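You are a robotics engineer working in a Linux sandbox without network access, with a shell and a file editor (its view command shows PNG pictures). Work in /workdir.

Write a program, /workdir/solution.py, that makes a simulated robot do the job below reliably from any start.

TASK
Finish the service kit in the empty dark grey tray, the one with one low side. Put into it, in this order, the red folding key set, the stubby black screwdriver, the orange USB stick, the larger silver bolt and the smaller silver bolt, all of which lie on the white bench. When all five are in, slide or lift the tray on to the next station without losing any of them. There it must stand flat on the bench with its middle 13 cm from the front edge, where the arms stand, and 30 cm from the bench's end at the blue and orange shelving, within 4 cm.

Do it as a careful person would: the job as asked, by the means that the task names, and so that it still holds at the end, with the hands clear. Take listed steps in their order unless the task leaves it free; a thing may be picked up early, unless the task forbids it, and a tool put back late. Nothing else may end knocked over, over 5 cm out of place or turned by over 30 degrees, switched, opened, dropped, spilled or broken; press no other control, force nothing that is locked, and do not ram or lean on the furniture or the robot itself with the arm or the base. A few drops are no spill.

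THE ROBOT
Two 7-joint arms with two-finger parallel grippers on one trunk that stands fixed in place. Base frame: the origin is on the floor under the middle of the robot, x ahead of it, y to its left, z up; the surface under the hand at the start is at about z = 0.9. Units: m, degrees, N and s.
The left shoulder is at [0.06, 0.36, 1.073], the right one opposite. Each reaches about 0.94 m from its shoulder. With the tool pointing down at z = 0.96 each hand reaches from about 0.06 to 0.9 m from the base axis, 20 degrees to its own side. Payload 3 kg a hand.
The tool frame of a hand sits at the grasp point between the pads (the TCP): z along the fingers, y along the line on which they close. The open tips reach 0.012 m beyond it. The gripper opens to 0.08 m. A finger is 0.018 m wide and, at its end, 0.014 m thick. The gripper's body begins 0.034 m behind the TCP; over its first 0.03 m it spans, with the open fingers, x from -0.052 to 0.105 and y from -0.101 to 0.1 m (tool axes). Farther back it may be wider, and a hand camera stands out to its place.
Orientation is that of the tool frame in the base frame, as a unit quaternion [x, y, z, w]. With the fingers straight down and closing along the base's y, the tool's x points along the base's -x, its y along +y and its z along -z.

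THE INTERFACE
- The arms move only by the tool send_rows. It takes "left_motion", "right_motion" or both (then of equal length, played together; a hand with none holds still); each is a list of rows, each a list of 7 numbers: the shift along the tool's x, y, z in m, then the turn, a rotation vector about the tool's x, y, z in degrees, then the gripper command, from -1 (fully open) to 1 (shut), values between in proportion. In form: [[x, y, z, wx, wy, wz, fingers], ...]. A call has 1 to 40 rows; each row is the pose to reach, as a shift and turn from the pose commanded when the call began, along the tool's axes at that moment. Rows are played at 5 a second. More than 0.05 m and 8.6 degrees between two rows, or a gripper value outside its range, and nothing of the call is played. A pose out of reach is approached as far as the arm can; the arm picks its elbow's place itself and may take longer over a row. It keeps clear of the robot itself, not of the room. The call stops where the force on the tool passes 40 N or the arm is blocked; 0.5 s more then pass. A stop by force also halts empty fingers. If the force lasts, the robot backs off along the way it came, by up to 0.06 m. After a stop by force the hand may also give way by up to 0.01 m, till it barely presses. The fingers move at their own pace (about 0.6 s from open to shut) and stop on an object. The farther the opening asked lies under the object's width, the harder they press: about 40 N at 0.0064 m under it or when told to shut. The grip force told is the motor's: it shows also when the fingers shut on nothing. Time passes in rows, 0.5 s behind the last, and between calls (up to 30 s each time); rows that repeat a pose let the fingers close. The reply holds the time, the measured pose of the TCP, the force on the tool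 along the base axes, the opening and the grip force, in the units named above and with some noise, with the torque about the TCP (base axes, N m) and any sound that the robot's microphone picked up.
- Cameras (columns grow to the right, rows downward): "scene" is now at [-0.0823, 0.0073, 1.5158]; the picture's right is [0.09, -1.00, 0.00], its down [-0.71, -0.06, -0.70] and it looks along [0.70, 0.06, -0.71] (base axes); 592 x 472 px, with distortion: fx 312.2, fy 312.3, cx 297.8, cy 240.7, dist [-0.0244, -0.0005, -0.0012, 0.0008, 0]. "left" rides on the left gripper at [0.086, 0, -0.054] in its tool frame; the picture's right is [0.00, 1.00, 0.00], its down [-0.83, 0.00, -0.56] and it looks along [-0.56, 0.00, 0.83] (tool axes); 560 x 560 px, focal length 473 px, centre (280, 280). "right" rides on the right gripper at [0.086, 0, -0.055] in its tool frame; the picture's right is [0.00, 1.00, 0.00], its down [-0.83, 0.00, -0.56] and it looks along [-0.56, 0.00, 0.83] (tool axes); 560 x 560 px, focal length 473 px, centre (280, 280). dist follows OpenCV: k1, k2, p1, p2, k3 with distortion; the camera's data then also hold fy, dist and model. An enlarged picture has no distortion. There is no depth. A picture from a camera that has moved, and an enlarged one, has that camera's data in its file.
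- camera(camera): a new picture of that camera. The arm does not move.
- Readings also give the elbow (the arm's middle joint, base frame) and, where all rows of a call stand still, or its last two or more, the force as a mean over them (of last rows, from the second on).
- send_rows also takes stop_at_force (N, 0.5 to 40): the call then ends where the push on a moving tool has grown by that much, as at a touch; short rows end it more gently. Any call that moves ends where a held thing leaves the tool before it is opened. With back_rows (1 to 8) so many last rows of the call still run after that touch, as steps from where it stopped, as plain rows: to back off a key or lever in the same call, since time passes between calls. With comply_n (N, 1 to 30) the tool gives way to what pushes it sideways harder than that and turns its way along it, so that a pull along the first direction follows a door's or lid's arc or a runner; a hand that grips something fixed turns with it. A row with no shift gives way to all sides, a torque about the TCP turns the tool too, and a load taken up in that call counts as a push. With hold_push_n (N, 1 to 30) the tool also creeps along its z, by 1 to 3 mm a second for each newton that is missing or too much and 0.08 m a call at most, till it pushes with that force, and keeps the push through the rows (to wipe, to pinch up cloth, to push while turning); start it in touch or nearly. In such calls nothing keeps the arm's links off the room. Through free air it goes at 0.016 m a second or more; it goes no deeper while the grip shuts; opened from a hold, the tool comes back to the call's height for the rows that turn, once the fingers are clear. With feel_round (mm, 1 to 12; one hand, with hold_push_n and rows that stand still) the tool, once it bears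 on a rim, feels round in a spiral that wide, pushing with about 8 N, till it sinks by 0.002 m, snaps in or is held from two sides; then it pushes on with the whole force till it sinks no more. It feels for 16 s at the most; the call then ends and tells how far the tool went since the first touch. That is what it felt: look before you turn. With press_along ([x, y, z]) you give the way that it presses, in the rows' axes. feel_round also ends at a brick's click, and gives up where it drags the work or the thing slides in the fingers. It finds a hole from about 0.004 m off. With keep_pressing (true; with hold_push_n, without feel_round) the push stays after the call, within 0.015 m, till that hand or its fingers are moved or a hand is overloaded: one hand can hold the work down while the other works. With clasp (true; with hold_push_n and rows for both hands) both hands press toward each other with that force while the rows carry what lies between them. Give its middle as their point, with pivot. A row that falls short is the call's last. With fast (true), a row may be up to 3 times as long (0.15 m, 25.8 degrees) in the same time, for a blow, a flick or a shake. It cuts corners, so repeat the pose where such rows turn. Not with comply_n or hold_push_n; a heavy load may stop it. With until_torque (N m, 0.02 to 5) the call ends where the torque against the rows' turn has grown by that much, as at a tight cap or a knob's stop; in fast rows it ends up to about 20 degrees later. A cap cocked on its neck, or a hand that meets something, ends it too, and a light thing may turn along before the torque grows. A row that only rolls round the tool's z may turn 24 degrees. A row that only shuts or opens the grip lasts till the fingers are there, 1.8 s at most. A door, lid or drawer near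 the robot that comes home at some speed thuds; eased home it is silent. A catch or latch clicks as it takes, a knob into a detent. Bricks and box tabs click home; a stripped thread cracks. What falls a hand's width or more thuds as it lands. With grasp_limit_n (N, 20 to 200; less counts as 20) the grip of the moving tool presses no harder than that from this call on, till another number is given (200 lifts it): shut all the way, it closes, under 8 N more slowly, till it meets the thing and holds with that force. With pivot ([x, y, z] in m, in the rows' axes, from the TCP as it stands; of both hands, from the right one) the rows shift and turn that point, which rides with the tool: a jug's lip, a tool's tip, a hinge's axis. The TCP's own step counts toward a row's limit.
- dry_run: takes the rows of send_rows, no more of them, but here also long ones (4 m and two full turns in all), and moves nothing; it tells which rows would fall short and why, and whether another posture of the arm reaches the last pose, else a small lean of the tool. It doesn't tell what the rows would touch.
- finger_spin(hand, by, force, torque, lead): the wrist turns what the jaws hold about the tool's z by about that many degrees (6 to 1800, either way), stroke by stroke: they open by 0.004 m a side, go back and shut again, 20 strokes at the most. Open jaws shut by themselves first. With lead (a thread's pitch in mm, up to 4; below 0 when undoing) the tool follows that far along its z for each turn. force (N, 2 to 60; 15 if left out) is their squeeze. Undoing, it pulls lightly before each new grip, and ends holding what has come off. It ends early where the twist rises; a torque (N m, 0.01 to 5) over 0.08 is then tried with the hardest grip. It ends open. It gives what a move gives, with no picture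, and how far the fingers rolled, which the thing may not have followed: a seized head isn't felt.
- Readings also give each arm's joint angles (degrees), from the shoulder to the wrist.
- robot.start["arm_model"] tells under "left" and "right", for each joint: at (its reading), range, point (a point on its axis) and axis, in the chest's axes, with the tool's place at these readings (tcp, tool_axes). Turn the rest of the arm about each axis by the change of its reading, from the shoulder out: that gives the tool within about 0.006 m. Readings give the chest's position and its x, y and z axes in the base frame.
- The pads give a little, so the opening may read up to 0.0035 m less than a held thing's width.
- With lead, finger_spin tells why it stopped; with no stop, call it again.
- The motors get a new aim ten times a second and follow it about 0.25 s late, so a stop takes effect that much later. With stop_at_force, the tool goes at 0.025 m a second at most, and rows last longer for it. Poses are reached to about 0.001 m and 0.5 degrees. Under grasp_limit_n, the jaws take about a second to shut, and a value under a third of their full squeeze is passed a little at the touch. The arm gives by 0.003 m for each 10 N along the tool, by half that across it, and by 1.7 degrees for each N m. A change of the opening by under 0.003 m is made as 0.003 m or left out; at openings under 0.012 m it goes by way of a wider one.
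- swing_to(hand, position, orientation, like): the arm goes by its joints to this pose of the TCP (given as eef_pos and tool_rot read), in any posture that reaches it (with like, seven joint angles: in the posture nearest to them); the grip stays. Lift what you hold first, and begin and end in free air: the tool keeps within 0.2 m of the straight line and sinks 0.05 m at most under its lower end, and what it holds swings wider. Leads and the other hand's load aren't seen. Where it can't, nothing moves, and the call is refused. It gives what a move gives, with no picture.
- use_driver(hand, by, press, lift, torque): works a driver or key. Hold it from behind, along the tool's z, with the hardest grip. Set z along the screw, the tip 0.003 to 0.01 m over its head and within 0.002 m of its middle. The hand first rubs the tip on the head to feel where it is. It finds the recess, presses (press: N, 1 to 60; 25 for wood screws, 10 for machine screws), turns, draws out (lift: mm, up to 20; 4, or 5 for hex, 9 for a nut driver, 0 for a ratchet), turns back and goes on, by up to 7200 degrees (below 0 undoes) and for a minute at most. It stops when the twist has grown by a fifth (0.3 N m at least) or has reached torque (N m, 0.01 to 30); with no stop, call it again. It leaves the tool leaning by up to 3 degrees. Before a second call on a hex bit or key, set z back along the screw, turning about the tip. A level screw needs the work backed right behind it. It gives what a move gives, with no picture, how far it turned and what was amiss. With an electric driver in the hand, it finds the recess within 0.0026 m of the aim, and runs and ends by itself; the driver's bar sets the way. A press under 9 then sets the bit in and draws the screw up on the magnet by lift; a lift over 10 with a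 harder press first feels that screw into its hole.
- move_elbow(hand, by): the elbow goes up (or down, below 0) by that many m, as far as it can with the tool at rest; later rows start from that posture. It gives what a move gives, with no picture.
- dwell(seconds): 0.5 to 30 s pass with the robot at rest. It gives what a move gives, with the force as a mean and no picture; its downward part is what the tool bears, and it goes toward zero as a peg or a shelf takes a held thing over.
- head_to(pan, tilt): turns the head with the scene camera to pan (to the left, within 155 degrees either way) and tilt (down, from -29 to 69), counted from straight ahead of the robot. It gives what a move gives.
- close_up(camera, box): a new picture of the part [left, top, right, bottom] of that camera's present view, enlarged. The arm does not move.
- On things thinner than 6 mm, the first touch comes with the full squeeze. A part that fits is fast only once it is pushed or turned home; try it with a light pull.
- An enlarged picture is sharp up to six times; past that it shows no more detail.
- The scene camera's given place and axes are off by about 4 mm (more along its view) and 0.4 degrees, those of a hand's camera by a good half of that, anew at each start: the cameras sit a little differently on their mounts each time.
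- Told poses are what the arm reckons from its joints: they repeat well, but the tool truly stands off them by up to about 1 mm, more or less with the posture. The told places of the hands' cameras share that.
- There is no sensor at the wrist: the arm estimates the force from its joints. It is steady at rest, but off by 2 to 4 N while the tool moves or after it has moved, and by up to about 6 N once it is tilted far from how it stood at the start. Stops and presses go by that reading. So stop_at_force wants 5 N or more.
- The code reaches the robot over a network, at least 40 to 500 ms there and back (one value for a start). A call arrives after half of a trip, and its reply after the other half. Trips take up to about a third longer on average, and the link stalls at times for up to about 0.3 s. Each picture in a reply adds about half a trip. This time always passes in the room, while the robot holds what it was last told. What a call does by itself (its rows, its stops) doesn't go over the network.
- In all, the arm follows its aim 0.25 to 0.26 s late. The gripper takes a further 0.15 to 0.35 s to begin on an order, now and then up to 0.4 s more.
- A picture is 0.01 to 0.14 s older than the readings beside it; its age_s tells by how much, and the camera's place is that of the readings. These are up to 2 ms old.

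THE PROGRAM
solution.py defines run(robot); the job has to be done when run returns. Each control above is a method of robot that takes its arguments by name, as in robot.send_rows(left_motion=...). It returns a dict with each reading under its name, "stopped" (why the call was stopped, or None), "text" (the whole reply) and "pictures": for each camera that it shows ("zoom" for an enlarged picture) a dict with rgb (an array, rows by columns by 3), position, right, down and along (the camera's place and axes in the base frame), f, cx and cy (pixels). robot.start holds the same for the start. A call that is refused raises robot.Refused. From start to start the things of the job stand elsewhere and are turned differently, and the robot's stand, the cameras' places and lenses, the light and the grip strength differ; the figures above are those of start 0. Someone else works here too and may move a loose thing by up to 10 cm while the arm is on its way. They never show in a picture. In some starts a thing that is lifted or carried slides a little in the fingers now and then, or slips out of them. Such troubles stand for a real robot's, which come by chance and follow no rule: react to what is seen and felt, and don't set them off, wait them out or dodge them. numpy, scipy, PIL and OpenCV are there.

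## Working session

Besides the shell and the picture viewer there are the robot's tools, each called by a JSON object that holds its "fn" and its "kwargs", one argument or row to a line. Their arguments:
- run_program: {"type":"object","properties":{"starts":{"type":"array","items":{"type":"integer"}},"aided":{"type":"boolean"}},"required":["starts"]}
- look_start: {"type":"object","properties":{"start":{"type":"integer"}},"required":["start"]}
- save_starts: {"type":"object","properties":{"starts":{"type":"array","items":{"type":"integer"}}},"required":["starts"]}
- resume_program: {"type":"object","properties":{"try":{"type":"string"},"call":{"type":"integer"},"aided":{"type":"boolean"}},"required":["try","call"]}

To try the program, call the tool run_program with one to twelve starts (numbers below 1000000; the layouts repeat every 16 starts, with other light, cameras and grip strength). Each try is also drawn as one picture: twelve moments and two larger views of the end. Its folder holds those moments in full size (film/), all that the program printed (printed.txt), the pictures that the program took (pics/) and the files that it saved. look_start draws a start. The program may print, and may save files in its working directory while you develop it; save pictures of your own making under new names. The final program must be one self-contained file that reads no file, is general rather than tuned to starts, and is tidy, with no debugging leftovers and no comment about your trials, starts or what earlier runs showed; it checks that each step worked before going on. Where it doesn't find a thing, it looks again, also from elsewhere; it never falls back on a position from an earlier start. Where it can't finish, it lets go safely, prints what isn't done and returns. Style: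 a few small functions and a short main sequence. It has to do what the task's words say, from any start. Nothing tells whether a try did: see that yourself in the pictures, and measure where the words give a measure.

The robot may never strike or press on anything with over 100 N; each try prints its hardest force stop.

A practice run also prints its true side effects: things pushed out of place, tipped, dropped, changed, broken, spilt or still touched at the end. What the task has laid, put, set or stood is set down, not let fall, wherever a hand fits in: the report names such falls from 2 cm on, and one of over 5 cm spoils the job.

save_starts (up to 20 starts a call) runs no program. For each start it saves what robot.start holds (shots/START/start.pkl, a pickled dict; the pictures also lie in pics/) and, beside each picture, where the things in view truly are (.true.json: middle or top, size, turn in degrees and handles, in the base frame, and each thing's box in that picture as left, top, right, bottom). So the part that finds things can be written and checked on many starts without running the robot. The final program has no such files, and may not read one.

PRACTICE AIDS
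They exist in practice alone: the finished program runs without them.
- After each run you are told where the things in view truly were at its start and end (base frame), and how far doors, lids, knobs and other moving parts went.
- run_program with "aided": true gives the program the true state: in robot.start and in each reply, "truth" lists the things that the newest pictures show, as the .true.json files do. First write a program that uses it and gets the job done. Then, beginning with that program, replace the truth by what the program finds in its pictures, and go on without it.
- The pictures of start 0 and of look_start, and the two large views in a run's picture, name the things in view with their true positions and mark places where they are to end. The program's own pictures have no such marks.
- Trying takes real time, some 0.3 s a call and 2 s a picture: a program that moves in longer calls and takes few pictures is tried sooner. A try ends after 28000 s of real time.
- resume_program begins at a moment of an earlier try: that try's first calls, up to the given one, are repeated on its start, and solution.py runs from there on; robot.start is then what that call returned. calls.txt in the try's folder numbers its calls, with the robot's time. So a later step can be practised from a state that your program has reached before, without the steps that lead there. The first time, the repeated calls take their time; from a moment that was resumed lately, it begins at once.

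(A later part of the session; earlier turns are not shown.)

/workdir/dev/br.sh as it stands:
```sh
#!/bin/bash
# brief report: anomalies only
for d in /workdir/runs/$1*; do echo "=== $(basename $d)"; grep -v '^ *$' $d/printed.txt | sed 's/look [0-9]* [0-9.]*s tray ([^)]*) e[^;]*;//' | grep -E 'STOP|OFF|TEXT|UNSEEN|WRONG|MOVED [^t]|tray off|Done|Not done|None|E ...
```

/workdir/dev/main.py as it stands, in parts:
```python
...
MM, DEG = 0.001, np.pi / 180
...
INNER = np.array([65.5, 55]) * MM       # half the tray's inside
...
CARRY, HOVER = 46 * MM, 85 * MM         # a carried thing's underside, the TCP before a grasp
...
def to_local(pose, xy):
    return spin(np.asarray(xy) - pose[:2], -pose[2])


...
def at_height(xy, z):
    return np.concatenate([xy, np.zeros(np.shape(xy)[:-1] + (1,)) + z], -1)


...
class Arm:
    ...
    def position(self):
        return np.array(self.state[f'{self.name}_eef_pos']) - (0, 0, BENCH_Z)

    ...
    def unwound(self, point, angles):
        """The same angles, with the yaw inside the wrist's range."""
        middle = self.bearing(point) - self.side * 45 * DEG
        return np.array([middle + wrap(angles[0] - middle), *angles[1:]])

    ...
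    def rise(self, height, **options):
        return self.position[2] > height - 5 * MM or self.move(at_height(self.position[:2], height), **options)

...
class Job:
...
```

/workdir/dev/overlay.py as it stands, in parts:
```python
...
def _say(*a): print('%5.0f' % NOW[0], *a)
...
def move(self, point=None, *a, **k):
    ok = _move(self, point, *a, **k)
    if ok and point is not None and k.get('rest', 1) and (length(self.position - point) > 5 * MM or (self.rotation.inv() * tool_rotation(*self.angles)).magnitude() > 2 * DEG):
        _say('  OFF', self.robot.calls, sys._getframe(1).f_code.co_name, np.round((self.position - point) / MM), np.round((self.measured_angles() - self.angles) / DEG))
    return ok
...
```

{"fn": "run_program", "kwargs": {
  "starts": [225,226,235,240,249,259],
  "aided": true
}}

```text
start 225: the program ran to its end; ended at 263 s after 108 calls; force stops 0; side effects: small bolt was let fall 3 cm into its place; picture: runs/011_start225/film.png
truly, at the start (base frame, m): folding key set middle [0.713, -0.08, 0.908], turned 53.0 degrees; catch tray middle [0.543, 0.032, 0.916], turned 19.0 degrees; stubby screwdriver middle [0.688, -0.32, 0.916], turned -39.0 degrees; usb stick middle [0.826, 0.165, 0.904], turned -70.0 degrees; large bolt middle [0.719, -0.184, 0.907], turned 2.0 degrees; small bolt middle [0.59, 0.299, 0.905], turned 115.0 degrees; bench front strip top [0.605, -0.17, 0.9], turned -90.0 degrees; thin folding key middle [0.724, -0.078, 0.912], turned to -0.0 degrees (shut 0.0, open 180.0); middle folding key middle [0.719, -0.075, 0.912], turned to -0.0 degrees (shut 0.0, open 180.0); thick folding key middle [0.713, -0.07, 0.912], turned to -0.0 degrees (shut 0.0, open 180.0); green cube middle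 [0.85, -0.022, 0.915], turned -100.0 degrees; fibreboard offcut middle [0.803, 0.263, 0.903], turned -125.0 degrees; red cube middle [0.85, 0.025, 0.915], turned -89.0 degrees; green cube middle [0.908, -0.022, 0.915], turned -85.0 degrees; hex key middle [0.87, 0.43, 0.902], turned -110.0 degrees; marker pen middle [0.8, 0.54, 0.909], turned -78.0 degrees
truly, at the end (base frame, m): folding key set middle [0.556, 0.361, 0.91], turned 106.0 degrees; catch tray middle [0.602, 0.379, 0.916], turned 18.0 degrees; stubby screwdriver middle [0.643, 0.392, 0.919], turned 108.0 degrees; usb stick middle [0.599, 0.378, 0.907], turned -73.0 degrees; large bolt middle [0.589, 0.411, 0.909], turned 113.0 degrees; small bolt middle [0.617, 0.425, 0.906], turned 92.0 degrees; bench front strip top [0.605, -0.17, 0.9], turned -90.0 degrees; thin folding key middle [0.561, 0.371, 0.915], turned to -0.0 degrees (shut 0.0, open 180.0); middle folding key middle [0.555, 0.37, 0.915], turned to -0.0 degrees (shut 0.0, open 180.0); thick folding key middle [0.548, 0.368, 0.915], turned to -0.0 degrees (shut 0.0, open 180.0); fibreboard offcut middle [0.803, 0.263, 0.903], turned -125.0 degrees; marker pen middle [0.8, 0.54, 0.909], turned -78.0 degrees; fibreboard offcut middle [0.923, 0.211, 0.903], turned -70.0 degrees; yellow cube middle [0.85, 0.072, 0.915], turned -102.0 degrees; red cube middle [0.85, 0.025, 0.915], turned -89.0 degrees; blue cube middle [0.908, 0.072, 0.915], turned -87.0 degrees
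truly, parts that move: thin folding key turns from 0 (shut) to 180 (open) degrees: -0 at the start, -0 to -0 on the way, -0 at the end; middle folding key turns from 0 (shut) to 180 (open) degrees: -0 at the start, -0 to -0 on the way, -0 at the end; thick folding key turns from 0 (shut) to 180 (open) degrees: -0 at the start, -0 to -0 on the way, -0 at the end

start 226: the program ran to its end; ended at 276 s after 125 calls; force stops 0; side effects: none; picture: runs/011_start226/film.png
truly, at the start (base frame, m): folding key set middle [0.658, -0.28, 0.908], turned 104.0 degrees; catch tray middle [0.557, 0.124, 0.916], turned 98.0 degrees; stubby screwdriver middle [0.564, -0.288, 0.916], turned 98.0 degrees; usb stick middle [0.826, 0.115, 0.904], turned -70.0 degrees; large bolt middle [0.581, -0.085, 0.907], turned -31.0 degrees; small bolt middle [0.661, 0.057, 0.905], turned 160.0 degrees; bench front strip top [0.605, -0.22, 0.9], turned -90.0 degrees; middle folding key middle [0.657, -0.271, 0.912], turned to -0.0 degrees (shut 0.0, open 180.0); thin folding key middle [0.663, -0.27, 0.912], turned to -0.0 degrees (shut 0.0, open 180.0); thick folding key middle [0.65, -0.273, 0.912], turned to -0.0 degrees (shut 0.0, open 180.0); fibreboard offcut middle [0.803, 0.213, 0.903], turned -125.0 degrees; green cube middle [0.85, -0.072, 0.915], turned -100.0 degrees; red cube middle [0.85, -0.025, 0.915], turned -89.0 degrees; green cube middle [0.908, -0.072, 0.915], turned -85.0 degrees; motor plug middle [0.963, -0.352, 0.96], turned -92.0 degrees; yellow cube middle [0.85, 0.022, 0.915], turned -102.0 degrees
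truly, at the end (base frame, m): folding key set middle [0.609, 0.283, 0.91], turned -173.0 degrees; catch tray middle [0.6, 0.333, 0.916], turned 97.0 degrees; stubby screwdriver middle [0.594, 0.375, 0.919], turned 8.0 degrees; usb stick middle [0.603, 0.328, 0.907], turned 8.0 degrees; large bolt middle [0.634, 0.33, 0.909], turned 7.0 degrees; small bolt middle [0.567, 0.325, 0.907], turned -173.0 degrees; bench front strip top [0.605, -0.22, 0.9], turned -90.0 degrees; thin folding key middle [0.599, 0.289, 0.915], turned to -0.0 degrees (shut 0.0, open 180.0); middle folding key middle [0.6, 0.283, 0.915], turned to -0.0 degrees (shut 0.0, open 180.0); thick folding key middle [0.601, 0.276, 0.915], turned to -0.0 degrees (shut 0.0, open 180.0); fibreboard offcut middle [0.803, 0.213, 0.903], turned -125.0 degrees; marker pen middle [0.8, 0.49, 0.909], turned -78.0 degrees; hex key middle [0.87, 0.38, 0.902], turned -110.0 degrees; fibreboard offcut middle [0.923, 0.161, 0.903], turned -70.0 degrees; yellow cube middle [0.85, 0.022, 0.915], turned -102.0 degrees; blue cube middle [0.908, 0.022, 0.915], turned -87.0 degrees
truly, parts that move: middle folding key turns from 0 (shut) to 180 (open) degrees: -0 at the start, -0 to -0 on the way, -0 at the end; thin folding key turns from 0 (shut) to 180 (open) degrees: -0 at the start, -0 to -0 on the way, -0 at the end; thick folding key turns from 0 (shut) to 180 (open) degrees: -0 at the start, -0 to -0 on the way, -0 at the end

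start 235: the program ran to its end; ended at 213 s after 108 calls; force stops 0; side effects: none; picture: runs/011_start235/film.png
truly, at the start (base frame, m): folding key set middle [0.681, -0.032, 0.908], turned 151.0 degrees; catch tray middle [0.541, 0.194, 0.916], turned -81.0 degrees; stubby screwdriver middle [0.605, -0.28, 0.916], turned -127.0 degrees; usb stick middle [0.776, 0.165, 0.904], turned -70.0 degrees; large bolt middle [0.501, -0.091, 0.907], turned -46.0 degrees; small bolt middle [0.624, 0.43, 0.905], turned 38.0 degrees; bench front strip top [0.555, -0.17, 0.9], turned -90.0 degrees; thick folding key middle [0.671, -0.034, 0.912], turned to -0.0 degrees (shut 0.0, open 180.0); middle folding key middle [0.674, -0.027, 0.912], turned to -0.0 degrees (shut 0.0, open 180.0); thin folding key middle [0.677, -0.022, 0.912], turned to -0.0 degrees (shut 0.0, open 180.0); green cube middle [0.8, -0.022, 0.915], turned -100.0 degrees; fibreboard offcut middle [0.753, 0.263, 0.903], turned -125.0 degrees; marker pen middle [0.75, 0.54, 0.909], turned -78.0 degrees; red cube middle [0.8, 0.025, 0.915], turned -89.0 degrees; hex key middle [0.82, 0.43, 0.902], turned -110.0 degrees; green cube middle [0.858, -0.022, 0.915], turned -85.0 degrees
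truly, at the end (base frame, m): folding key set middle [0.547, 0.426, 0.91], turned -171.0 degrees; catch tray middle [0.552, 0.377, 0.916], turned -81.0 degrees; stubby screwdriver middle [0.56, 0.332, 0.919], turned -171.0 degrees; usb stick middle [0.55, 0.38, 0.907], turned -172.0 degrees; large bolt middle [0.592, 0.386, 0.909], turned 17.0 degrees; small bolt middle [0.521, 0.376, 0.907], turned 6.0 degrees; bench front strip top [0.555, -0.17, 0.9], turned -90.0 degrees; thick folding key middle [0.54, 0.419, 0.915], turned to -0.0 degrees (shut 0.0, open 180.0); middle folding key middle [0.539, 0.426, 0.915], turned to -0.0 degrees (shut 0.0, open 180.0); thin folding key middle [0.538, 0.432, 0.915], turned to -0.0 degrees (shut 0.0, open 180.0); fibreboard offcut middle [0.753, 0.263, 0.903], turned -125.0 degrees; hex key middle [0.82, 0.43, 0.902], turned -110.0 degrees; marker pen middle [0.75, 0.54, 0.909], turned -78.0 degrees; fibreboard offcut middle [0.873, 0.211, 0.903], turned -70.0 degrees; yellow cube middle [0.8, 0.072, 0.915], turned -102.0 degrees; blue cube middle [0.858, 0.072, 0.915], turned -87.0 degrees
truly, parts that move: thick folding key turns from 0 (shut) to 180 (open) degrees: -0 at the start, -0 to -0 on the way, -0 at the end; middle folding key turns from 0 (shut) to 180 (open) degrees: -0 at the start, -0 to -0 on the way, -0 at the end; thin folding key turns from 0 (shut) to 180 (open) degrees: -0 at the start, -0 to -0 on the way, -0 at the end

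start 240: the program ran to its end; ended at 229 s after 116 calls; force stops 0; side effects: none; picture: runs/011_start240/film.png
truly, at the start (base frame, m): folding key set middle [0.662, -0.235, 0.908], turned -14.0 degrees; catch tray middle [0.489, -0.02, 0.916], turned -10.0 degrees; stubby screwdriver middle [0.517, -0.275, 0.916], turned -158.0 degrees; usb stick middle [0.776, 0.115, 0.904], turned -70.0 degrees; large bolt middle [0.653, -0.122, 0.907], turned -107.0 degrees; small bolt middle [0.561, 0.249, 0.905], turned 98.0 degrees; bench front strip top [0.555, -0.22, 0.9], turned -90.0 degrees; thin folding key middle [0.668, -0.244, 0.912], turned to -0.0 degrees (shut 0.0, open 180.0); middle folding key middle [0.67, -0.238, 0.912], turned to -0.0 degrees (shut 0.0, open 180.0); thick folding key middle [0.672, -0.231, 0.912], turned to -0.0 degrees (shut 0.0, open 180.0); green cube middle [0.8, -0.072, 0.915], turned -100.0 degrees; fibreboard offcut middle [0.753, 0.213, 0.903], turned -125.0 degrees; red cube middle [0.8, -0.025, 0.915], turned -89.0 degrees; motor plug middle [0.913, -0.352, 0.96], turned -92.0 degrees
truly, at the end (base frame, m): folding key set middle [0.501, 0.332, 0.91], turned 80.0 degrees; catch tray middle [0.55, 0.326, 0.916], turned -10.0 degrees; stubby screwdriver middle [0.593, 0.319, 0.919], turned -100.0 degrees; usb stick middle [0.545, 0.327, 0.907], turned -100.0 degrees; large bolt middle [0.54, 0.293, 0.909], turned -100.0 degrees; small bolt middle [0.551, 0.362, 0.907], turned 80.0 degrees; bench front strip top [0.555, -0.22, 0.9], turned -90.0 degrees; thin folding key middle [0.51, 0.339, 0.915], turned to -0.0 degrees (shut 0.0, open 180.0); middle folding key middle [0.504, 0.341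, 0.915], turned to -0.0 degrees (shut 0.0, open 180.0); thick folding key middle [0.497, 0.342, 0.915], turned to -0.0 degrees (shut 0.0, open 180.0); fibreboard offcut middle [0.753, 0.213, 0.903], turned -125.0 degrees; hex key middle [0.82, 0.38, 0.902], turned -110.0 degrees; marker pen middle [0.75, 0.49, 0.909], turned -78.0 degrees; fibreboard offcut middle [0.873, 0.161, 0.903], turned -70.0 degrees; yellow cube middle [0.8, 0.022, 0.915], turned -102.0 degrees; blue cube middle [0.858, 0.022, 0.915], turned -87.0 degrees
truly, parts that move: thin folding key turns from 0 (shut) to 180 (open) degrees: -0 at the start, -0 to -0 on the way, -0 at the end; middle folding key turns from 0 (shut) to 180 (open) degrees: -0 at the start, -0 to -0 on the way, -0 at the end; thick folding key turns from 0 (shut) to 180 (open) degrees: -0 at the start, -0 to -0 on the way, -0 at the end

start 249: the program ran to its end; ended at 272 s after 130 calls; force stops 0; side effects: none; picture: runs/011_start249/film.png
truly, at the start (base frame, m): folding key set middle [0.547, -0.016, 0.908], turned 66.0 degrees; catch tray middle [0.54, 0.205, 0.916], turned -43.0 degrees; stubby screwdriver middle [0.515, -0.377, 0.916], turned 105.0 degrees; usb stick middle [0.776, 0.115, 0.904], turned -70.0 degrees; large bolt middle [0.647, -0.076, 0.907], turned -144.0 degrees; small bolt middle [0.658, 0.225, 0.905], turned -68.0 degrees; bench front strip top [0.555, -0.22, 0.9], turned -90.0 degrees; thin folding key middle [0.557, -0.011, 0.912], turned to -0.0 degrees (shut 0.0, open 180.0); middle folding key middle [0.552, -0.008, 0.912], turned to -0.0 degrees (shut 0.0, open 180.0); thick folding key middle [0.545, -0.005, 0.912], turned to -0.0 degrees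 (shut 0.0, open 180.0); green cube middle [0.8, -0.072, 0.915], turned -100.0 degrees; red cube middle [0.8, -0.025, 0.915], turned -89.0 degrees; yellow cube middle [0.8, 0.022, 0.915], turned -102.0 degrees; green cube middle [0.858, -0.072, 0.915], turned -85.0 degrees; yellow cube middle [0.858, -0.025, 0.915], turned -98.0 degrees; fibreboard offcut middle [0.753, 0.213, 0.903], turned -125.0 degrees
truly, at the end (base frame, m): folding key set middle [0.519, 0.363, 0.91], turned -133.0 degrees; catch tray middle [0.554, 0.328, 0.916], turned -43.0 degrees; stubby screwdriver middle [0.585, 0.299, 0.919], turned -132.0 degrees; usb stick middle [0.55, 0.33, 0.907], turned -133.0 degrees; large bolt middle [0.567, 0.353, 0.909], turned -133.0 degrees; small bolt middle [0.528, 0.309, 0.907], turned 47.0 degrees; bench front strip top [0.555, -0.22, 0.9], turned -90.0 degrees; thick folding key middle [0.518, 0.353, 0.915], turned to -0.0 degrees (shut 0.0, open 180.0); middle folding key middle [0.512, 0.358, 0.915], turned to -0.0 degrees (shut 0.0, open 180.0); thin folding key middle [0.508, 0.362, 0.915], turned to -0.0 degrees (shut 0.0, open 180.0); marker pen middle [0.75, 0.49, 0.909], turned -78.0 degrees; hex key middle [0.82, 0.38, 0.902], turned -110.0 degrees; fibreboard offcut middle [0.753, 0.213, 0.903], turned -125.0 degrees; fibreboard offcut middle [0.873, 0.161, 0.903], turned -70.0 degrees; yellow cube middle [0.8, 0.022, 0.915], turned -102.0 degrees
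truly, parts that move: thin folding key turns from 0 (shut) to 180 (open) degrees: -0 at the start, -0 to -0 on the way, -0 at the end; middle folding key turns from 0 (shut) to 180 (open) degrees: -0 at the start, -0 to -0 on the way, -0 at the end; thick folding key turns from 0 (shut) to 180 (open) degrees: -0 at the start, -0 to -0 on the way, -0 at the end

start 259: the program ran to its end; ended at 290 s after 131 calls; force stops 0; side effects: none; picture: runs/011_start259/film.png
truly, at the start (base frame, m): folding key set middle [0.57, -0.346, 0.908], turned -9.0 degrees; catch tray middle [0.507, -0.016, 0.916], turned -141.0 degrees; stubby screwdriver middle [0.539, -0.286, 0.916], turned 178.0 degrees; usb stick middle [0.726, 0.115, 0.904], turned -70.0 degrees; large bolt middle [0.479, -0.204, 0.907], turned -169.0 degrees; small bolt middle [0.462, 0.383, 0.905], turned 118.0 degrees; bench front strip top [0.505, -0.22, 0.9], turned -90.0 degrees; thick folding key middle [0.579, -0.342, 0.912], turned to -0.0 degrees (shut 0.0, open 180.0); middle folding key middle [0.578, -0.349, 0.912], turned to -0.0 degrees (shut 0.0, open 180.0); thin folding key middle [0.577, -0.355, 0.912], turned to -0.0 degrees (shut 0.0, open 180.0); motor plug middle [0.863, -0.352, 0.96], turned -92.0 degrees; fibreboard offcut middle [0.703, 0.214, 0.903], turned -125.0 degrees; green cube middle [0.75, -0.072, 0.915], turned -100.0 degrees; belt conveyor middle [0.785, -0.602, 0.941], turned -92.0 degrees; green cube middle [0.808, -0.072, 0.915], turned -85.0 degrees; red cube middle [0.75, -0.025, 0.915], turned -89.0 degrees
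truly, at the end (base frame, m): folding key set middle [0.542, 0.356, 0.91], turned 129.0 degrees; catch tray middle [0.502, 0.328, 0.916], turned -141.0 degrees; stubby screwdriver middle [0.468, 0.303, 0.919], turned -50.0 degrees; usb stick middle [0.508, 0.33, 0.907], turned -50.0 degrees; large bolt middle [0.524, 0.305, 0.909], turned -50.0 degrees; small bolt middle [0.485, 0.358, 0.907], turned 133.0 degrees; bench front strip top [0.505, -0.22, 0.9], turned -90.0 degrees; thick folding key middle [0.532, 0.359, 0.915], turned to -0.0 degrees (shut 0.0, open 180.0); middle folding key middle [0.538, 0.364, 0.915], turned to -0.0 degrees (shut 0.0, open 180.0); thin folding key middle [0.543, 0.367, 0.915], turned to -0.0 degrees (shut 0.0, open 180.0); fibreboard offcut middle [0.703, 0.214, 0.903], turned -125.0 degrees; hex key middle [0.77, 0.38, 0.902], turned -110.0 degrees; marker pen middle [0.7, 0.49, 0.909], turned -78.0 degrees; fibreboard offcut middle [0.823, 0.162, 0.903], turned -70.0 degrees; yellow cube middle [0.75, 0.022, 0.915], turned -102.0 degrees; red cube middle [0.75, -0.025, 0.915], turned -89.0 degrees
truly, parts that move: thick folding key turns from 0 (shut) to 180 (open) degrees: -0 at the start, -0 to -0 on the way, -0 at the end; middle folding key turns from 0 (shut) to 180 (open) degrees: -0 at the start, -0 to -0 on the way, -0 at the end; thin folding key turns from 0 (shut) to 180 (open) degrees: -0 at the start, -0 to -0 on the way, -0 at the end; top pedestal drawer slides from 0 (shut) to 455 (open) mm: 0 at the start, 0 to 0 on the way, 0 at the end
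```

```bash
cd /workdir; dev/br.sh 011 14
```

```text
=== 011_start225
  229   STOP 92 set_down put slip [556.  39.  61.] 0.0
Done: the five things are in the tray, and the tray is at the station.
tray off [ 2. -1.] [('key set', '(-49 -3 88)', 2, 0), ('screwdriver', '(43 -20 90)', 2, 0), ('USB stick', '(-10 0 -1)', 2, 90), ('larger bolt', '(-2 34 95)', 2, 0), ('smaller bolt', '(28 39 74)', -3, 119)]
=== 011_start226
  138   width 17.1 z 14.2 slot None 0.0s
  154  UNSEEN USB stick (692 -39 6) e3/0
Done: the five things are in the tray, and the tray is at the station.
tray off [0. 3.] [('key set', '(-51 -3 90)', 2, 0), ('screwdriver', '(42 20 -89)', 2, 0), ('USB stick', '(-12 -2 1)', 2, 90), ('larger bolt', '(-7 -33 -90)', 2, 0), ('smaller bolt', '(-4 34 90)', 2, 0)]
=== 011_start235
  133   STOP 63 lower set_down touch [537. 203.  18.] 0.0166
  159   STOP 77 lower set_down slip [563. 202.  28.] 0.0
  159   TEXT 77 heard: thud
Done: the five things are in the tray, and the tray is at the station.
tray off [ 2. -3.] [('key set', '(-49 3 -90)', 2, 0), ('screwdriver', '(46 20 -90)', 2, 0), ('USB stick', '(-10 -1 -1)', 2, 90), ('larger bolt', '(-3 41 98)', -2, 60), ('smaller bolt', '(-4 -31 87)', 2, 0)]
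=== 011_start240
  119 look 62 0.3s MOVED USB stick (709 158 36) e1/0
Done: the five things are in the tray, and the tray is at the station.
tray off [ 0. -4.] [('key set', '(-49 -3 90)', 2, 0), ('screwdriver', '(44 20 -90)', 2, 0), ('USB stick', '(-12 0 0)', 2, 90), ('larger bolt', '(-4 -34 -90)', 2, 0), ('smaller bolt', '(-5 36 90)', 2, 0)]
=== 011_start249
   98   width 34.8 z 22.3 slot None 0.0s
  102   STOP 46 set_down put slip [ 556. -168.   68.] 0.0
  109  UNSEEN screwdriver (550 -164 144) e33/27
  113 look 52 0.2s MOVED screwdriver (522 -180 116) e0/-1
  169   STOP 76 lower set_down touch [531. 212.  18.] 0.0168
  187   STOP 86 lower pick touch [654. -71.  25.] 0.027
Done: the five things are in the tray, and the tray is at the station.
tray off [ 4. -2.] [('key set', '(-49 2 -90)', 2, 0), ('screwdriver', '(42 19 -89)', 2, 0), ('USB stick', '(-11 -1 0)', 2, 90), ('larger bolt', '(-8 27 -90)', 2, 0), ('smaller bolt', '(-6 -32 90)', 2, 0)]
=== 011_start259
   56   STOP 24 set_down put slip [ 546. -170.   62.] 0.0
   63  UNSEEN key set (546 -170 129) e33/80
   68 look 30 0.3s MOVED key set (551 -204 48) e1/-1
  123   STOP 56 lower pick touch [ 565. -288.   23.] 0.0458
  132 look 62 0.3s MOVED screwdriver (614 -318 167) e0/-1
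Done: the five things are in the tray, and the tray is at the station.
tray off [ 2. -2.] [('key set', '(-49 3 -90)', 2, 0), ('screwdriver', '(42 -21 91)', 2, 0), ('USB stick', '(1 2 -179)', 2, 90), ('larger bolt', '(-3 32 91)', 2, 0), ('smaller bolt', '(-6 -34 -86)', 2, 0)]
```

```bash
cd /workdir; cp dev/main.py dev/main_v011.py; cat > dev/chaos.py <<'EOF'


# ---- DEV: staged drops near the tray's rim
_set_down = Job.set_down
_DROPS = {}
def set_down(self, grasp, pose, floor, depth):
    thing = sys._getframe(1).f_locals['thing']; arm = grasp.arm
    rng = np.random.default_rng(int(abs(arm.position[0]) * 1e7))
    if floor and not _DROPS.get(thing.name) and rng.random() < CHANCE.get(thing.name, 0):
        _DROPS[thing.name] = 1
        way = np.linspace(pose[:2], arm.position[:2], 400)
        out = (abs(to_local(self.tray.pose, way)) - INNER).max(1)
        want = rng.uniform(-1, 1.3) * (thing.size * 0.5 + 8 * MM)
        i = abs(out - want).argmin(); s = 1 - i / 399
        yaw = arm.angles[0] + s * (arm.unwound(pose, (pose[2], 0, 0))[0] - arm.angles[0])
        if arm.rise(depth + CARRY, step=0.012) and arm.move(at_height(way[i], depth + CARRY), (yaw, 0, 0), step=0.025):
            _say('  STAGED', thing.name, 'out %.0f' % (out[i] / MM))
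            arm.move(opening=arm.width + 10 * MM, rest=3); arm.move(opening=0, rest=3)
        return False
    return _set_down(self, grasp, pose, floor, depth)
Job.set_down = set_down
CHANCE = {'key set': 0.6, 'screwdriver': 0.6, 'USB stick': 0.7, 'larger bolt': 0.8, 'smaller bolt': 0.8}
EOF
sed -i "s/grep -E 'STOP/grep -E 'STAGED|STOP/" dev/br.sh; cat dev/main.py dev/overlay.py dev/chaos.py > solution.py; python3 -c "import solution"
```

```text
(no output)
```

{"fn": "run_program", "kwargs": {
  "starts": [300,301,302,304,307],
  "aided": true
}}

```text
start 300: the program ran to its end; ended at 450 s after 195 calls; force stops 0; side effects: small bolt was let fall 2 cm into its place; picture: runs/012_start300/film.png
truly, at the start (base frame, m): folding key set middle [0.639, -0.206, 0.908], turned 4.0 degrees; catch tray middle [0.506, 0.078, 0.916], turned 4.0 degrees; stubby screwdriver middle [0.51, -0.323, 0.916], turned 11.0 degrees; usb stick middle [0.776, 0.115, 0.904], turned -70.0 degrees; large bolt middle [0.472, -0.161, 0.907], turned -55.0 degrees; bench front strip top [0.555, -0.22, 0.9], turned -90.0 degrees; fibreboard offcut middle [0.753, 0.213, 0.903], turned -125.0 degrees; thin folding key middle [0.648, -0.213, 0.912], turned to -0.0 degrees (shut 0.0, open 180.0); middle folding key middle [0.648, -0.207, 0.912], turned to -0.0 degrees (shut 0.0, open 180.0); thick folding key middle [0.647, -0.199, 0.912], turned to -0.0 degrees (shut 0.0, open 180.0); hex key middle [0.82, 0.38, 0.902], turned -110.0 degrees; marker pen middle [0.75, 0.49, 0.909], turned -78.0 degrees; motor plug middle [0.913, -0.352, 0.96], turned -92.0 degrees; fibreboard offcut middle [0.873, 0.161, 0.903], turned -70.0 degrees; yellow cube middle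 [0.8, 0.022, 0.915], turned -102.0 degrees; green cube middle [0.8, -0.072, 0.915], turned -100.0 degrees
truly, at the end (base frame, m): folding key set middle [0.458, 0.066, 0.91], turned 96.0 degrees; catch tray middle [0.506, 0.078, 0.916], turned 6.0 degrees; stubby screwdriver middle [0.553, 0.082, 0.915], turned 90.0 degrees; usb stick middle [0.501, 0.081, 0.907], turned -83.0 degrees; large bolt middle [0.504, 0.043, 0.909], turned -82.0 degrees; small bolt middle [0.489, 0.119, 0.914], turned -83.0 degrees; bench front strip top [0.555, -0.22, 0.9], turned -90.0 degrees; thin folding key middle [0.464, 0.075, 0.915], turned to -0.0 degrees (shut 0.0, open 180.0); middle folding key middle [0.458, 0.074, 0.915], turned to -0.0 degrees (shut 0.0, open 180.0); thick folding key middle [0.451, 0.074, 0.915], turned to -0.0 degrees (shut 0.0, open 180.0); fibreboard offcut middle [0.753, 0.213, 0.903], turned -125.0 degrees; yellow cube middle [0.8, 0.022, 0.915], turned -102.0 degrees; red cube middle [0.8, -0.025, 0.915], turned -89.0 degrees; green cube middle [0.8, -0.072, 0.915], turned -100.0 degrees; blue cube middle [0.858, 0.022, 0.915], turned -87.0 degrees; yellow cube middle [0.858, -0.025, 0.915], turned -98.0 degrees
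truly, parts that move: thin folding key turns from 0 (shut) to 180 (open) degrees: -0 at the start, -0 to -0 on the way, -0 at the end; middle folding key turns from 0 (shut) to 180 (open) degrees: -0 at the start, -0 to -0 on the way, -0 at the end; thick folding key turns from 0 (shut) to 180 (open) degrees: -0 at the start, -0 to -0 on the way, -0 at the end

start 301: the program ran to its end; ended at 388 s after 202 calls; force stops 0; side effects: small bolt was let fall 3 cm into its place; picture: runs/012_start301/film.png
truly, at the start (base frame, m): folding key set middle [0.519, -0.12, 0.908], turned 44.0 degrees; catch tray middle [0.501, 0.076, 0.916], turned 38.0 degrees; stubby screwdriver middle [0.471, -0.238, 0.916], turned -104.0 degrees; usb stick middle [0.776, 0.115, 0.904], turned -70.0 degrees; large bolt middle [0.67, -0.07, 0.907], turned -87.0 degrees; small bolt middle [0.569, 0.4, 0.905], turned 124.0 degrees; bench front strip top [0.555, -0.22, 0.9], turned -90.0 degrees; thin folding key middle [0.53, -0.119, 0.912], turned to -0.0 degrees (shut 0.0, open 180.0); middle folding key middle [0.526, -0.115, 0.912], turned to -0.0 degrees (shut 0.0, open 180.0); thick folding key middle [0.521, -0.11, 0.912], turned to -0.0 degrees (shut 0.0, open 180.0); green cube middle [0.8, -0.072, 0.915], turned -100.0 degrees; red cube middle [0.8, -0.025, 0.915], turned -89.0 degrees; green cube middle [0.858, -0.072, 0.915], turned -85.0 degrees; yellow cube middle [0.8, 0.022, 0.915], turned -102.0 degrees; yellow cube middle [0.858, -0.025, 0.915], turned -98.0 degrees; spares tray middle [0.86, -0.025, 0.912], turned -90.0 degrees
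truly, at the end (base frame, m): folding key set middle [0.462, 0.046, 0.91], turned 127.0 degrees; catch tray middle [0.5, 0.076, 0.916], turned 37.0 degrees; stubby screwdriver middle [0.53, 0.103, 0.919], turned -54.0 degrees; usb stick middle [0.499, 0.07, 0.907], turned -53.0 degrees; large bolt middle [0.475, 0.097, 0.907], turned 123.0 degrees; small bolt middle [0.531, 0.15, 0.916], turned 126.0 degrees; bench front strip top [0.555, -0.22, 0.9], turned -90.0 degrees; fibreboard offcut middle [0.753, 0.213, 0.903], turned -125.0 degrees; yellow cube middle [0.8, 0.022, 0.915], turned -102.0 degrees; fibreboard offcut middle [0.873, 0.161, 0.903], turned -70.0 degrees; red cube middle [0.8, -0.025, 0.915], turned -89.0 degrees; blue cube middle [0.858, 0.022, 0.915], turned -87.0 degrees; green cube middle [0.8, -0.072, 0.915], turned -100.0 degrees; marker pen middle [0.75, 0.49, 0.909], turned -78.0 degrees; yellow cube middle [0.858, -0.025, 0.915], turned -98.0 degrees; spares tray middle [0.86, -0.025, 0.912], turned -90.0 degrees
truly, parts that move: thin folding key turns from 0 (shut) to 180 (open) degrees: -0 at the start, -0 to 0.2 on the way, 0.2 at the end; middle folding key turns from 0 (shut) to 180 (open) degrees: -0 at the start, -0 to 0.4 on the way, 0.4 at the end; thick folding key turns from 0 (shut) to 180 (open) degrees: -0 at the start, -0 to 0.6 on the way, 0.6 at the end; top pedestal drawer slides from 0 (shut) to 455 (open) mm: 0 at the start, 0 to 0 on the way, 0 at the end

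start 302: the program ran to its end; ended at 365 s after 166 calls; force stops 0; side effects: folding key set was let fall 4 cm into its place; small bolt was let fall 3 cm into its place; picture: runs/012_start302/film.png
truly, at the start (base frame, m): folding key set middle [0.707, 0.092, 0.908], turned 67.0 degrees; catch tray middle [0.576, 0.169, 0.916], turned 87.0 degrees; stubby screwdriver middle [0.649, -0.052, 0.916], turned -146.0 degrees; usb stick middle [0.826, 0.115, 0.904], turned -70.0 degrees; large bolt middle [0.685, -0.333, 0.907], turned -6.0 degrees; small bolt middle [0.59, 0.029, 0.905], turned 96.0 degrees; bench front strip top [0.605, -0.22, 0.9], turned -90.0 degrees; thick folding key middle [0.704, 0.102, 0.912], turned to -0.0 degrees (shut 0.0, open 180.0); middle folding key middle [0.711, 0.099, 0.912], turned to -0.0 degrees (shut 0.0, open 180.0); thin folding key middle [0.717, 0.097, 0.912], turned to -0.0 degrees (shut 0.0, open 180.0); fibreboard offcut middle [0.803, 0.213, 0.903], turned -125.0 degrees; marker pen middle [0.8, 0.49, 0.909], turned -78.0 degrees; hex key middle [0.87, 0.38, 0.902], turned -110.0 degrees
truly, at the end (base frame, m): folding key set middle [0.596, 0.276, 0.91], turned -2.0 degrees; catch tray middle [0.597, 0.329, 0.916], turned 88.0 degrees; stubby screwdriver middle [0.6, 0.359, 0.919], turned 178.0 degrees; usb stick middle [0.598, 0.32, 0.907], turned -108.0 degrees; large bolt middle [0.583, 0.306, 0.909], turned -14.0 degrees; small bolt middle [0.55, 0.316, 0.906], turned 122.0 degrees; bench front strip top [0.605, -0.22, 0.9], turned -90.0 degrees; thin folding key middle [0.601, 0.268, 0.93], turned to 19.4 degrees (shut 0.0, open 180.0); thick folding key middle [0.605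, 0.281, 0.915], turned to -0.0 degrees (shut 0.0, open 180.0); middle folding key middle [0.604, 0.274, 0.916], turned to 1.2 degrees (shut 0.0, open 180.0); fibreboard offcut middle [0.803, 0.213, 0.903], turned -125.0 degrees; hex key middle [0.87, 0.38, 0.902], turned -110.0 degrees; marker pen middle [0.8, 0.49, 0.909], turned -78.0 degrees; fibreboard offcut middle [0.923, 0.161, 0.903], turned -70.0 degrees; yellow cube middle [0.85, 0.022, 0.915], turned -102.0 degrees; blue cube middle [0.908, 0.022, 0.915], turned -87.0 degrees
truly, parts that move: thick folding key turns from 0 (shut) to 180 (open) degrees: -0 at the start, -0 to -0 on the way, -0 at the end; middle folding key turns from 0 (shut) to 180 (open) degrees: -0 at the start, -0 to 1.3 on the way, 1.2 at the end; thin folding key turns from 0 (shut) to 180 (open) degrees: -0 at the start, -0 to 19.4 on the way, 19.4 at the end

start 304: the program ran to its end; ended at 319 s after 156 calls; force stops 0; side effects: small bolt was let fall 4 cm into its place; picture: runs/012_start304/film.png
truly, at the start (base frame, m): folding key set middle [0.662, -0.235, 0.908], turned -14.0 degrees; catch tray middle [0.489, -0.02, 0.916], turned -10.0 degrees; stubby screwdriver middle [0.517, -0.275, 0.916], turned -158.0 degrees; usb stick middle [0.776, 0.115, 0.904], turned -70.0 degrees; large bolt middle [0.653, -0.122, 0.907], turned -107.0 degrees; small bolt middle [0.561, 0.249, 0.905], turned 98.0 degrees; bench front strip top [0.555, -0.22, 0.9], turned -90.0 degrees; fibreboard offcut middle [0.753, 0.214, 0.903], turned -125.0 degrees; hex key middle [0.82, 0.38, 0.902], turned -110.0 degrees; fibreboard offcut middle [0.873, 0.162, 0.903], turned -70.0 degrees; yellow cube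 middle [0.8, 0.022, 0.915], turned -102.0 degrees; thick folding key middle [0.672, -0.231, 0.912], turned to -0.0 degrees (shut 0.0, open 180.0); middle folding key middle [0.67, -0.238, 0.912], turned to -0.0 degrees (shut 0.0, open 180.0); thin folding key middle [0.668, -0.244, 0.912], turned to -0.0 degrees (shut 0.0, open 180.0); red cube middle [0.8, -0.025, 0.915], turned -89.0 degrees; marker pen middle [0.75, 0.49, 0.909], turned -78.0 degrees
truly, at the end (base frame, m): folding key set middle [0.44, -0.014, 0.91], turned 79.0 degrees; catch tray middle [0.489, -0.02, 0.916], turned -10.0 degrees; stubby screwdriver middle [0.532, -0.028, 0.919], turned -101.0 degrees; usb stick middle [0.484, -0.017, 0.907], turned -100.0 degrees; large bolt middle [0.479, -0.048, 0.909], turned -100.0 degrees; small bolt middle [0.492, 0.025, 0.914], turned -100.0 degrees; bench front strip top [0.555, -0.22, 0.9], turned -90.0 degrees; thin folding key middle [0.449, -0.007, 0.915], turned to -0.0 degrees (shut 0.0, open 180.0); middle folding key middle [0.443, -0.006, 0.915], turned to -0.0 degrees (shut 0.0, open 180.0); thick folding key middle [0.435, -0.004, 0.915], turned to -0.0 degrees (shut 0.0, open 180.0); fibreboard offcut middle [0.753, 0.214, 0.903], turned -125.0 degrees; spares tray middle [0.86, -0.025, 0.912], turned -90.0 degrees
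truly, parts that move: thick folding key turns from 0 (shut) to 180 (open) degrees: -0 at the start, -0 to -0 on the way, -0 at the end; middle folding key turns from 0 (shut) to 180 (open) degrees: -0 at the start, -0 to -0 on the way, -0 at the end; thin folding key turns from 0 (shut) to 180 (open) degrees: -0 at the start, -0 to -0 on the way, -0 at the end

start 307: the program ran to its end; ended at 554 s after 259 calls; force stops 0; side effects: folding key set was let fall 2 cm into its place; small bolt was let fall 4 cm into its place; picture: runs/012_start307/film.png
truly, at the start (base frame, m): folding key set middle [0.57, -0.347, 0.908], turned -9.0 degrees; catch tray middle [0.507, -0.016, 0.916], turned -141.0 degrees; stubby screwdriver middle [0.539, -0.286, 0.916], turned 178.0 degrees; usb stick middle [0.726, 0.115, 0.904], turned -70.0 degrees; large bolt middle [0.479, -0.204, 0.907], turned -169.0 degrees; bench front strip top [0.505, -0.22, 0.9], turned -90.0 degrees; fibreboard offcut middle [0.703, 0.213, 0.903], turned -125.0 degrees; hex key middle [0.77, 0.38, 0.902], turned -110.0 degrees; fibreboard offcut middle [0.823, 0.161, 0.903], turned -70.0 degrees; thick folding key middle [0.579, -0.342, 0.912], turned to -0.0 degrees (shut 0.0, open 180.0); middle folding key middle [0.578, -0.349, 0.912], turned to -0.0 degrees (shut 0.0, open 180.0); yellow cube middle [0.75, 0.022, 0.915], turned -102.0 degrees; thin folding key middle [0.577, -0.355, 0.912], turned to -0.0 degrees (shut 0.0, open 180.0); marker pen middle [0.7, 0.49, 0.909], turned -78.0 degrees; blue cube middle [0.808, 0.022, 0.915], turned -87.0 degrees; red cube middle [0.75, -0.025, 0.915], turned -89.0 degrees
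truly, at the end (base frame, m): folding key set middle [0.495, -0.054, 0.91], turned 95.0 degrees; catch tray middle [0.443, -0.053, 0.916], turned -178.0 degrees; stubby screwdriver middle [0.4, -0.051, 0.917], turned -90.0 degrees; usb stick middle [0.495, -0.022, 0.927], turned 167.0 degrees; large bolt middle [0.45, -0.083, 0.909], turned 87.0 degrees; small bolt middle [0.441, 0.015, 0.904], turned 26.0 degrees; bench front strip top [0.505, -0.22, 0.9], turned -90.0 degrees; thin folding key middle [0.502, -0.045, 0.915], turned to -0.0 degrees (shut 0.0, open 180.0); middle folding key middle [0.496, -0.045, 0.915], turned to -0.0 degrees (shut 0.0, open 180.0); thick folding key middle [0.488, -0.046, 0.915], turned to -0.0 degrees (shut 0.0, open 180.0); yellow cube middle [0.75, 0.022, 0.915], turned -102.0 degrees; red cube middle [0.75, -0.025, 0.915], turned -89.0 degrees; fibreboard offcut middle [0.703, 0.213, 0.903], turned -125.0 degrees; spares tray middle [0.81, -0.025, 0.912], turned -90.0 degrees
truly, parts that move: thick folding key turns from 0 (shut) to 180 (open) degrees: -0 at the start, -0 to -0 on the way, -0 at the end; middle folding key turns from 0 (shut) to 180 (open) degrees: -0 at the start, -0 to -0 on the way, -0 at the end; thin folding key turns from 0 (shut) to 180 (open) degrees: -0 at the start, -0 to -0 on the way, -0 at the end; top pedestal drawer slides from 0 (shut) to 455 (open) mm: 0 at the start, 0 to 0 on the way, 0 at the end
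```

```bash
cd /workdir; dev/br.sh 012 22 | cut -c1-210
```

```text
=== 012_start300
   62   STOP 25 set_down put slip [ 587. -112.   61.] 0.0
   68  UNSEEN key set (587 -112 64) e46/41
   73 look 31 0.3s MOVED key set (608 -152 23) e1/-0
  137   STAGED screwdriver out 40
  146  MOVED screwdriver (582 7 105) e2/7
  200   STAGED USB stick out -1
  209  MOVED USB stick (584 112 -53) e2/-7
  236 look 106 0.3s MOVED USB stick (631 197 -82) e2/-0
  323   STAGED smaller bolt out -11
  332  UNSEEN smaller bolt (488 124 89) e5/172 z1 tilt95
  342 look 151 0.4s UNSEEN smaller bolt (488 124 89) e5/172 z1 tilt95
  345 look 153 0.6s UNSEEN smaller bolt (488 124 89) e5/172 z1 tilt95
  365  key set (457 66 95) e1/-1 IN; screwdriver (552 63 96) e1/6 IN; USB stick (494 80 7) e1/0 IN; larger bolt (503 41 -79) e2/3 IN; UNSEEN smaller bolt (488 124 89) e5/172 z1 tilt95
  376 look 166 0.4s UNSEEN smaller bolt (488 124 89) e5/172 z1 tilt95
  397 look 177 7.2s MOVED tray (518 69 96) e15/90 WRONG true (506 78 6); UNSEEN key set (530 21 -174) e85/90 IN; screwdriver (552 61 96) e1/6 IN; USB stick (495 80 7) e0/0 IN; larger bolt (504 42 -81) e1/1 IN; 
  411 look 180 0.5s UNSEEN smaller bolt (488 124 89) e5/172 z1 tilt95
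  434 look 191 6.5s UNSEEN tray (518 69 96) e15/90; UNSEEN key set (530 21 -174) e85/90 IN; screwdriver (552 62 95) e1/5 IN; UNSEEN USB stick (495 80 7) e0/-0 IN; UNSEEN larger bolt (504 39 -81) e4/1 IN; UNSEEN
  447 look 194 0.4s UNSEEN smaller bolt (488 124 89) e5/172 z1 tilt95
Not done: the smaller bolt was lost. Not in the tray: smaller bolt. The tray may not be at the station.
tray off [ -44. -252.] [('key set', '(-49 -7 90)', 2, 0), ('screwdriver', '(45 -20 84)', -19, 135), ('USB stick', '(-11 3 1)', 2, 90), ('larger bolt', '(-6 -35 -88)', 2, 0), ('smaller bolt', '(-13 43 -89)', 1, 
=== 012_start301
   57   STAGED key set out 38
   65  UNSEEN key set (505 -37 82) e35/16 z0 tilt180
   69 look 33 0.3s MOVED key set (534 -59 65) e2/-1 z0 tilt180
   89   STOP 42 lower set_down touch [488.  62.  21.] 0.0277
  123   STAGED screwdriver out 4
  130  UNSEEN screwdriver (505 -4 -71) e12/-5
  135 look 70 0.4s MOVED screwdriver (512 -18 -70) e3/-4
  150   STOP 76 lower pick touch [511. -16.  27.] 0.046
  161   STOP 81 lower set_down touch [520. 119.  30.] 0.0331
  184   STAGED USB stick out 32
  234   STAGED larger bolt out 6
  242  MOVED larger bolt (566 -14 79) e2/5 z-8 tilt147
  284   STAGED smaller bolt out 4
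  297 look 158 0.4s UNSEEN smaller bolt (533 153 -46) e4/-172 z11 tilt0
  299 look 160 0.6s UNSEEN smaller bolt (533 153 -46) e4/-172 z11 tilt0
  316  key set (460 50 -53) e4/-180 z2 tilt180 IN; screwdriver (518 120 -55) e1/-1 IN; USB stick (495 68 37) e2/-0 IN; larger bolt (474 98 126) e1/3 z-5 tilt147 IN; UNSEEN smaller bolt (533 153 -46) e4/-172 z11
  327 look 173 0.4s UNSEEN smaller bolt (533 153 -46) e4/-172 z11 tilt0
  344  UNSEEN key set (459 50 -54) e5/179 z2 tilt180 IN; screwdriver (518 120 -54) e1/0 IN; USB stick (494 67 37) e1/0 IN; larger bolt (474 97 125) e1/2 z-5 tilt147 IN; UNSEEN smaller bolt (533 153 -46) e4/-172
  357 look 187 0.4s UNSEEN smaller bolt (533 153 -46) e4/-172 z11 tilt0
  374 look 198 6.3s UNSEEN tray (498 77 36) e2/-1; UNSEEN key set (459 50 -54) e5/179 z2 tilt180 IN; screwdriver (518 118 -56) e1/-2 IN; UNSEEN USB stick (494 67 37) e1/0 IN; UNSEEN larger bolt (475 97 123) e0/
  387 look 201 0.4s UNSEEN smaller bolt (533 154 -44) e5/-170 z11 tilt0
Not done: the smaller bolt was not found. Not in the tray: smaller bolt. The tray may not be at the station.
=== 012_start302
   60   STAGED key set out -34
  138   width 17.0 z 14.1 slot None 0.0s
  147   STOP 62 lower set_down touch [669. -40.  16.] 0.0167
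  154  UNSEEN USB stick (670 -40 6) e1/-0
  181   STAGED USB stick out 31
  189  MOVED USB stick (620 80 -22) e1/-1
  193 look 86 0.4s screwdriver (610 194 178) e12/2 WRONG true (599 199 176) IN; USB stick (621 80 -22) e1/-1
  241   STAGED larger bolt out 20
  275   STOP 121 lower set_down touch [561. 156.  24.] 0.0296
  285 look 128 0.4s key set (575 127 -3) e8/-5 WRONG true (573 119 2) IN; smaller bolt (590 28 97) e1/1
  299   STOP 134 set_down put slip [578.  58.  60.] 0.0
  305  MOVED smaller bolt (575 47 -33) e1/-5 z-3 tilt60
  332   STOP 148 lower set_down slip [534. 164.  43.] 0.0
  338  UNSEEN smaller bolt (542 167 -3) e16/-124 z-2 tilt169 IN
  341 look 154 0.5s key set (562 119 2) e11/0 WRONG true (573 119 2) IN; smaller bolt (528 158 122) e1/1 z-2 tilt169 IN
Done: the five things are in the tray, and the tray is at the station.
tray off [-3. -1.] [('key set', '(-53 -1 -90)', 2, 0), ('screwdriver', '(30 -21 90)', 2, 0), ('USB stick', '(-7 5 -106)', 2, 90), ('larger bolt', '(-23 13 -102)', -2, 60), ('smaller bolt', '(-15 47 34)', -2, 16
=== 012_start304
  125   STAGED USB stick out 10
  132  MOVED USB stick (584 36 -15) e1/-0
  152   STOP 75 lower set_down touch [478. -16.  16.] 0.0171
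  206   STAGED smaller bolt out -11
  214  UNSEEN smaller bolt (493 29 81) e4/-179 z1 tilt95
  222 look 112 0.5s UNSEEN smaller bolt (493 29 81) e4/-179 z1 tilt95
  225 look 114 0.7s UNSEEN smaller bolt (493 29 81) e4/-179 z1 tilt95
  243  key set (440 -13 78) e1/-1 IN; screwdriver (536 -9 -103) e0/-2 IN; USB stick (479 -16 -10) e1/0 IN; larger bolt (479 -48 -100) e0/-0 IN; UNSEEN smaller bolt (493 29 81) e4/-179 z1 tilt95
  255 look 127 0.5s UNSEEN smaller bolt (493 29 81) e4/-179 z1 tilt95
  272 look 138 6.8s UNSEEN tray (488 -20 -10) e1/0; UNSEEN key set (439 -14 79) e1/-0 IN; screwdriver (536 -9 -102) e0/-1 IN; USB stick (478 -16 -10) e1/-0 IN; larger bolt (479 -49 -97) e1/3 IN; UNSEEN smaller 
  285 look 141 0.5s UNSEEN smaller bolt (493 29 81) e4/-179 z1 tilt95
  304 look 152 6.3s UNSEEN tray (488 -19 -10) e1/-0; UNSEEN key set (439 -13 79) e1/-0 IN; screwdriver (534 -8 -103) e2/-2 IN; UNSEEN USB stick (478 -16 -10) e0/-0 IN; UNSEEN larger bolt (478 -47 -99) e2/1 IN; 
  317 look 155 0.5s UNSEEN smaller bolt (493 29 81) e4/-179 z1 tilt95
Not done: the smaller bolt was lost. Not in the tray: smaller bolt. The tray may not be at the station.
tray off [ -61. -350.] [('key set', '(-49 -3 89)', 2, 0), ('screwdriver', '(44 19 -91)', 2, 0), ('USB stick', '(-12 2 0)', 2, 90), ('larger bolt', '(-5 -29 -90)', 2, 0), ('smaller bolt', '(-5 45 -90)', 1, 95)]
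=== 012_start307
   58   STAGED key set out 37
   77   STOP 35 lower pick touch [ 529. -116.   24.] 0.0394
   80   width 27.2 z 25.3 slot None 0.0s
   88   STOP 40 lower set_down touch [ 612. -120.   25.] 0.0272
   94  UNSEEN key set (621 -109 48) e0/-0
  164   STAGED screwdriver out 7
  172  UNSEEN screwdriver (492 -114 -94) e26/10
  177 look 86 0.3s MOVED screwdriver (514 -125 -111) e2/-7
  199   STOP 95 lower set_down touch [458. -25.  26.] 0.0314
  230   STAGED USB stick out -5
  251   STOP 120 lower pick touch [565.  17.  24.] 0.0659
  254   width 25.0 z 27.9 slot None 0.0s
  262   STOP 125 lower set_down touch [632. 100.  35.] 0.0163
  268 look 130 0.4s MOVED tray (578 56 47) e2/179; UNSEEN USB stick (626 94 48) e2/-0 z16 tilt131
  272 look 132 0.2s MOVED screwdriver (636 80 134) e111/173 WRONG true (530 45 -39); MOVED USB stick (636 98 41) e10/-7 WRONG true (627 96 48) z16 tilt131
  278 look 134 0.3s MOVED tray (587 66 50) e12/-178 WRONG true (579 57 -132); screwdriver (640 78 137) e115/176 WRONG true (530 45 -39) IN; USB stick (628 98 47) e3/-1 z16 tilt131
  287   STOP 137 lower pick touch [632. 100.  27.] 0.0698
  290   width 33.0 z 29.7 slot None 0.0s
  298   STOP 142 lower set_down touch [492. -60.  50.] 0.0307
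  303 look 146 0.4s UNSEEN tray (587 66 50) e187/-132; MOVED USB stick (486 -36 77) e23/-179 WRONG true (497 -16 -104) z17 tilt90
  308 look 148 0.3s UNSEEN tray (587 66 50) e187/-132; USB stick (489 -34 83) e20/-173 WRONG true (497 -16 -104) z17 tilt90
  327 look 159 7.7s MOVED tray (442 -53 -178) e1/-0; key set (495 -54 93) e0/-2 IN; screwdriver (397 -30 -95) e3/-5 IN; MOVED USB stick (499 -26 78) e11/-178 WRONG true (497 -16 -104) z17 tilt90; larger bolt (4
```

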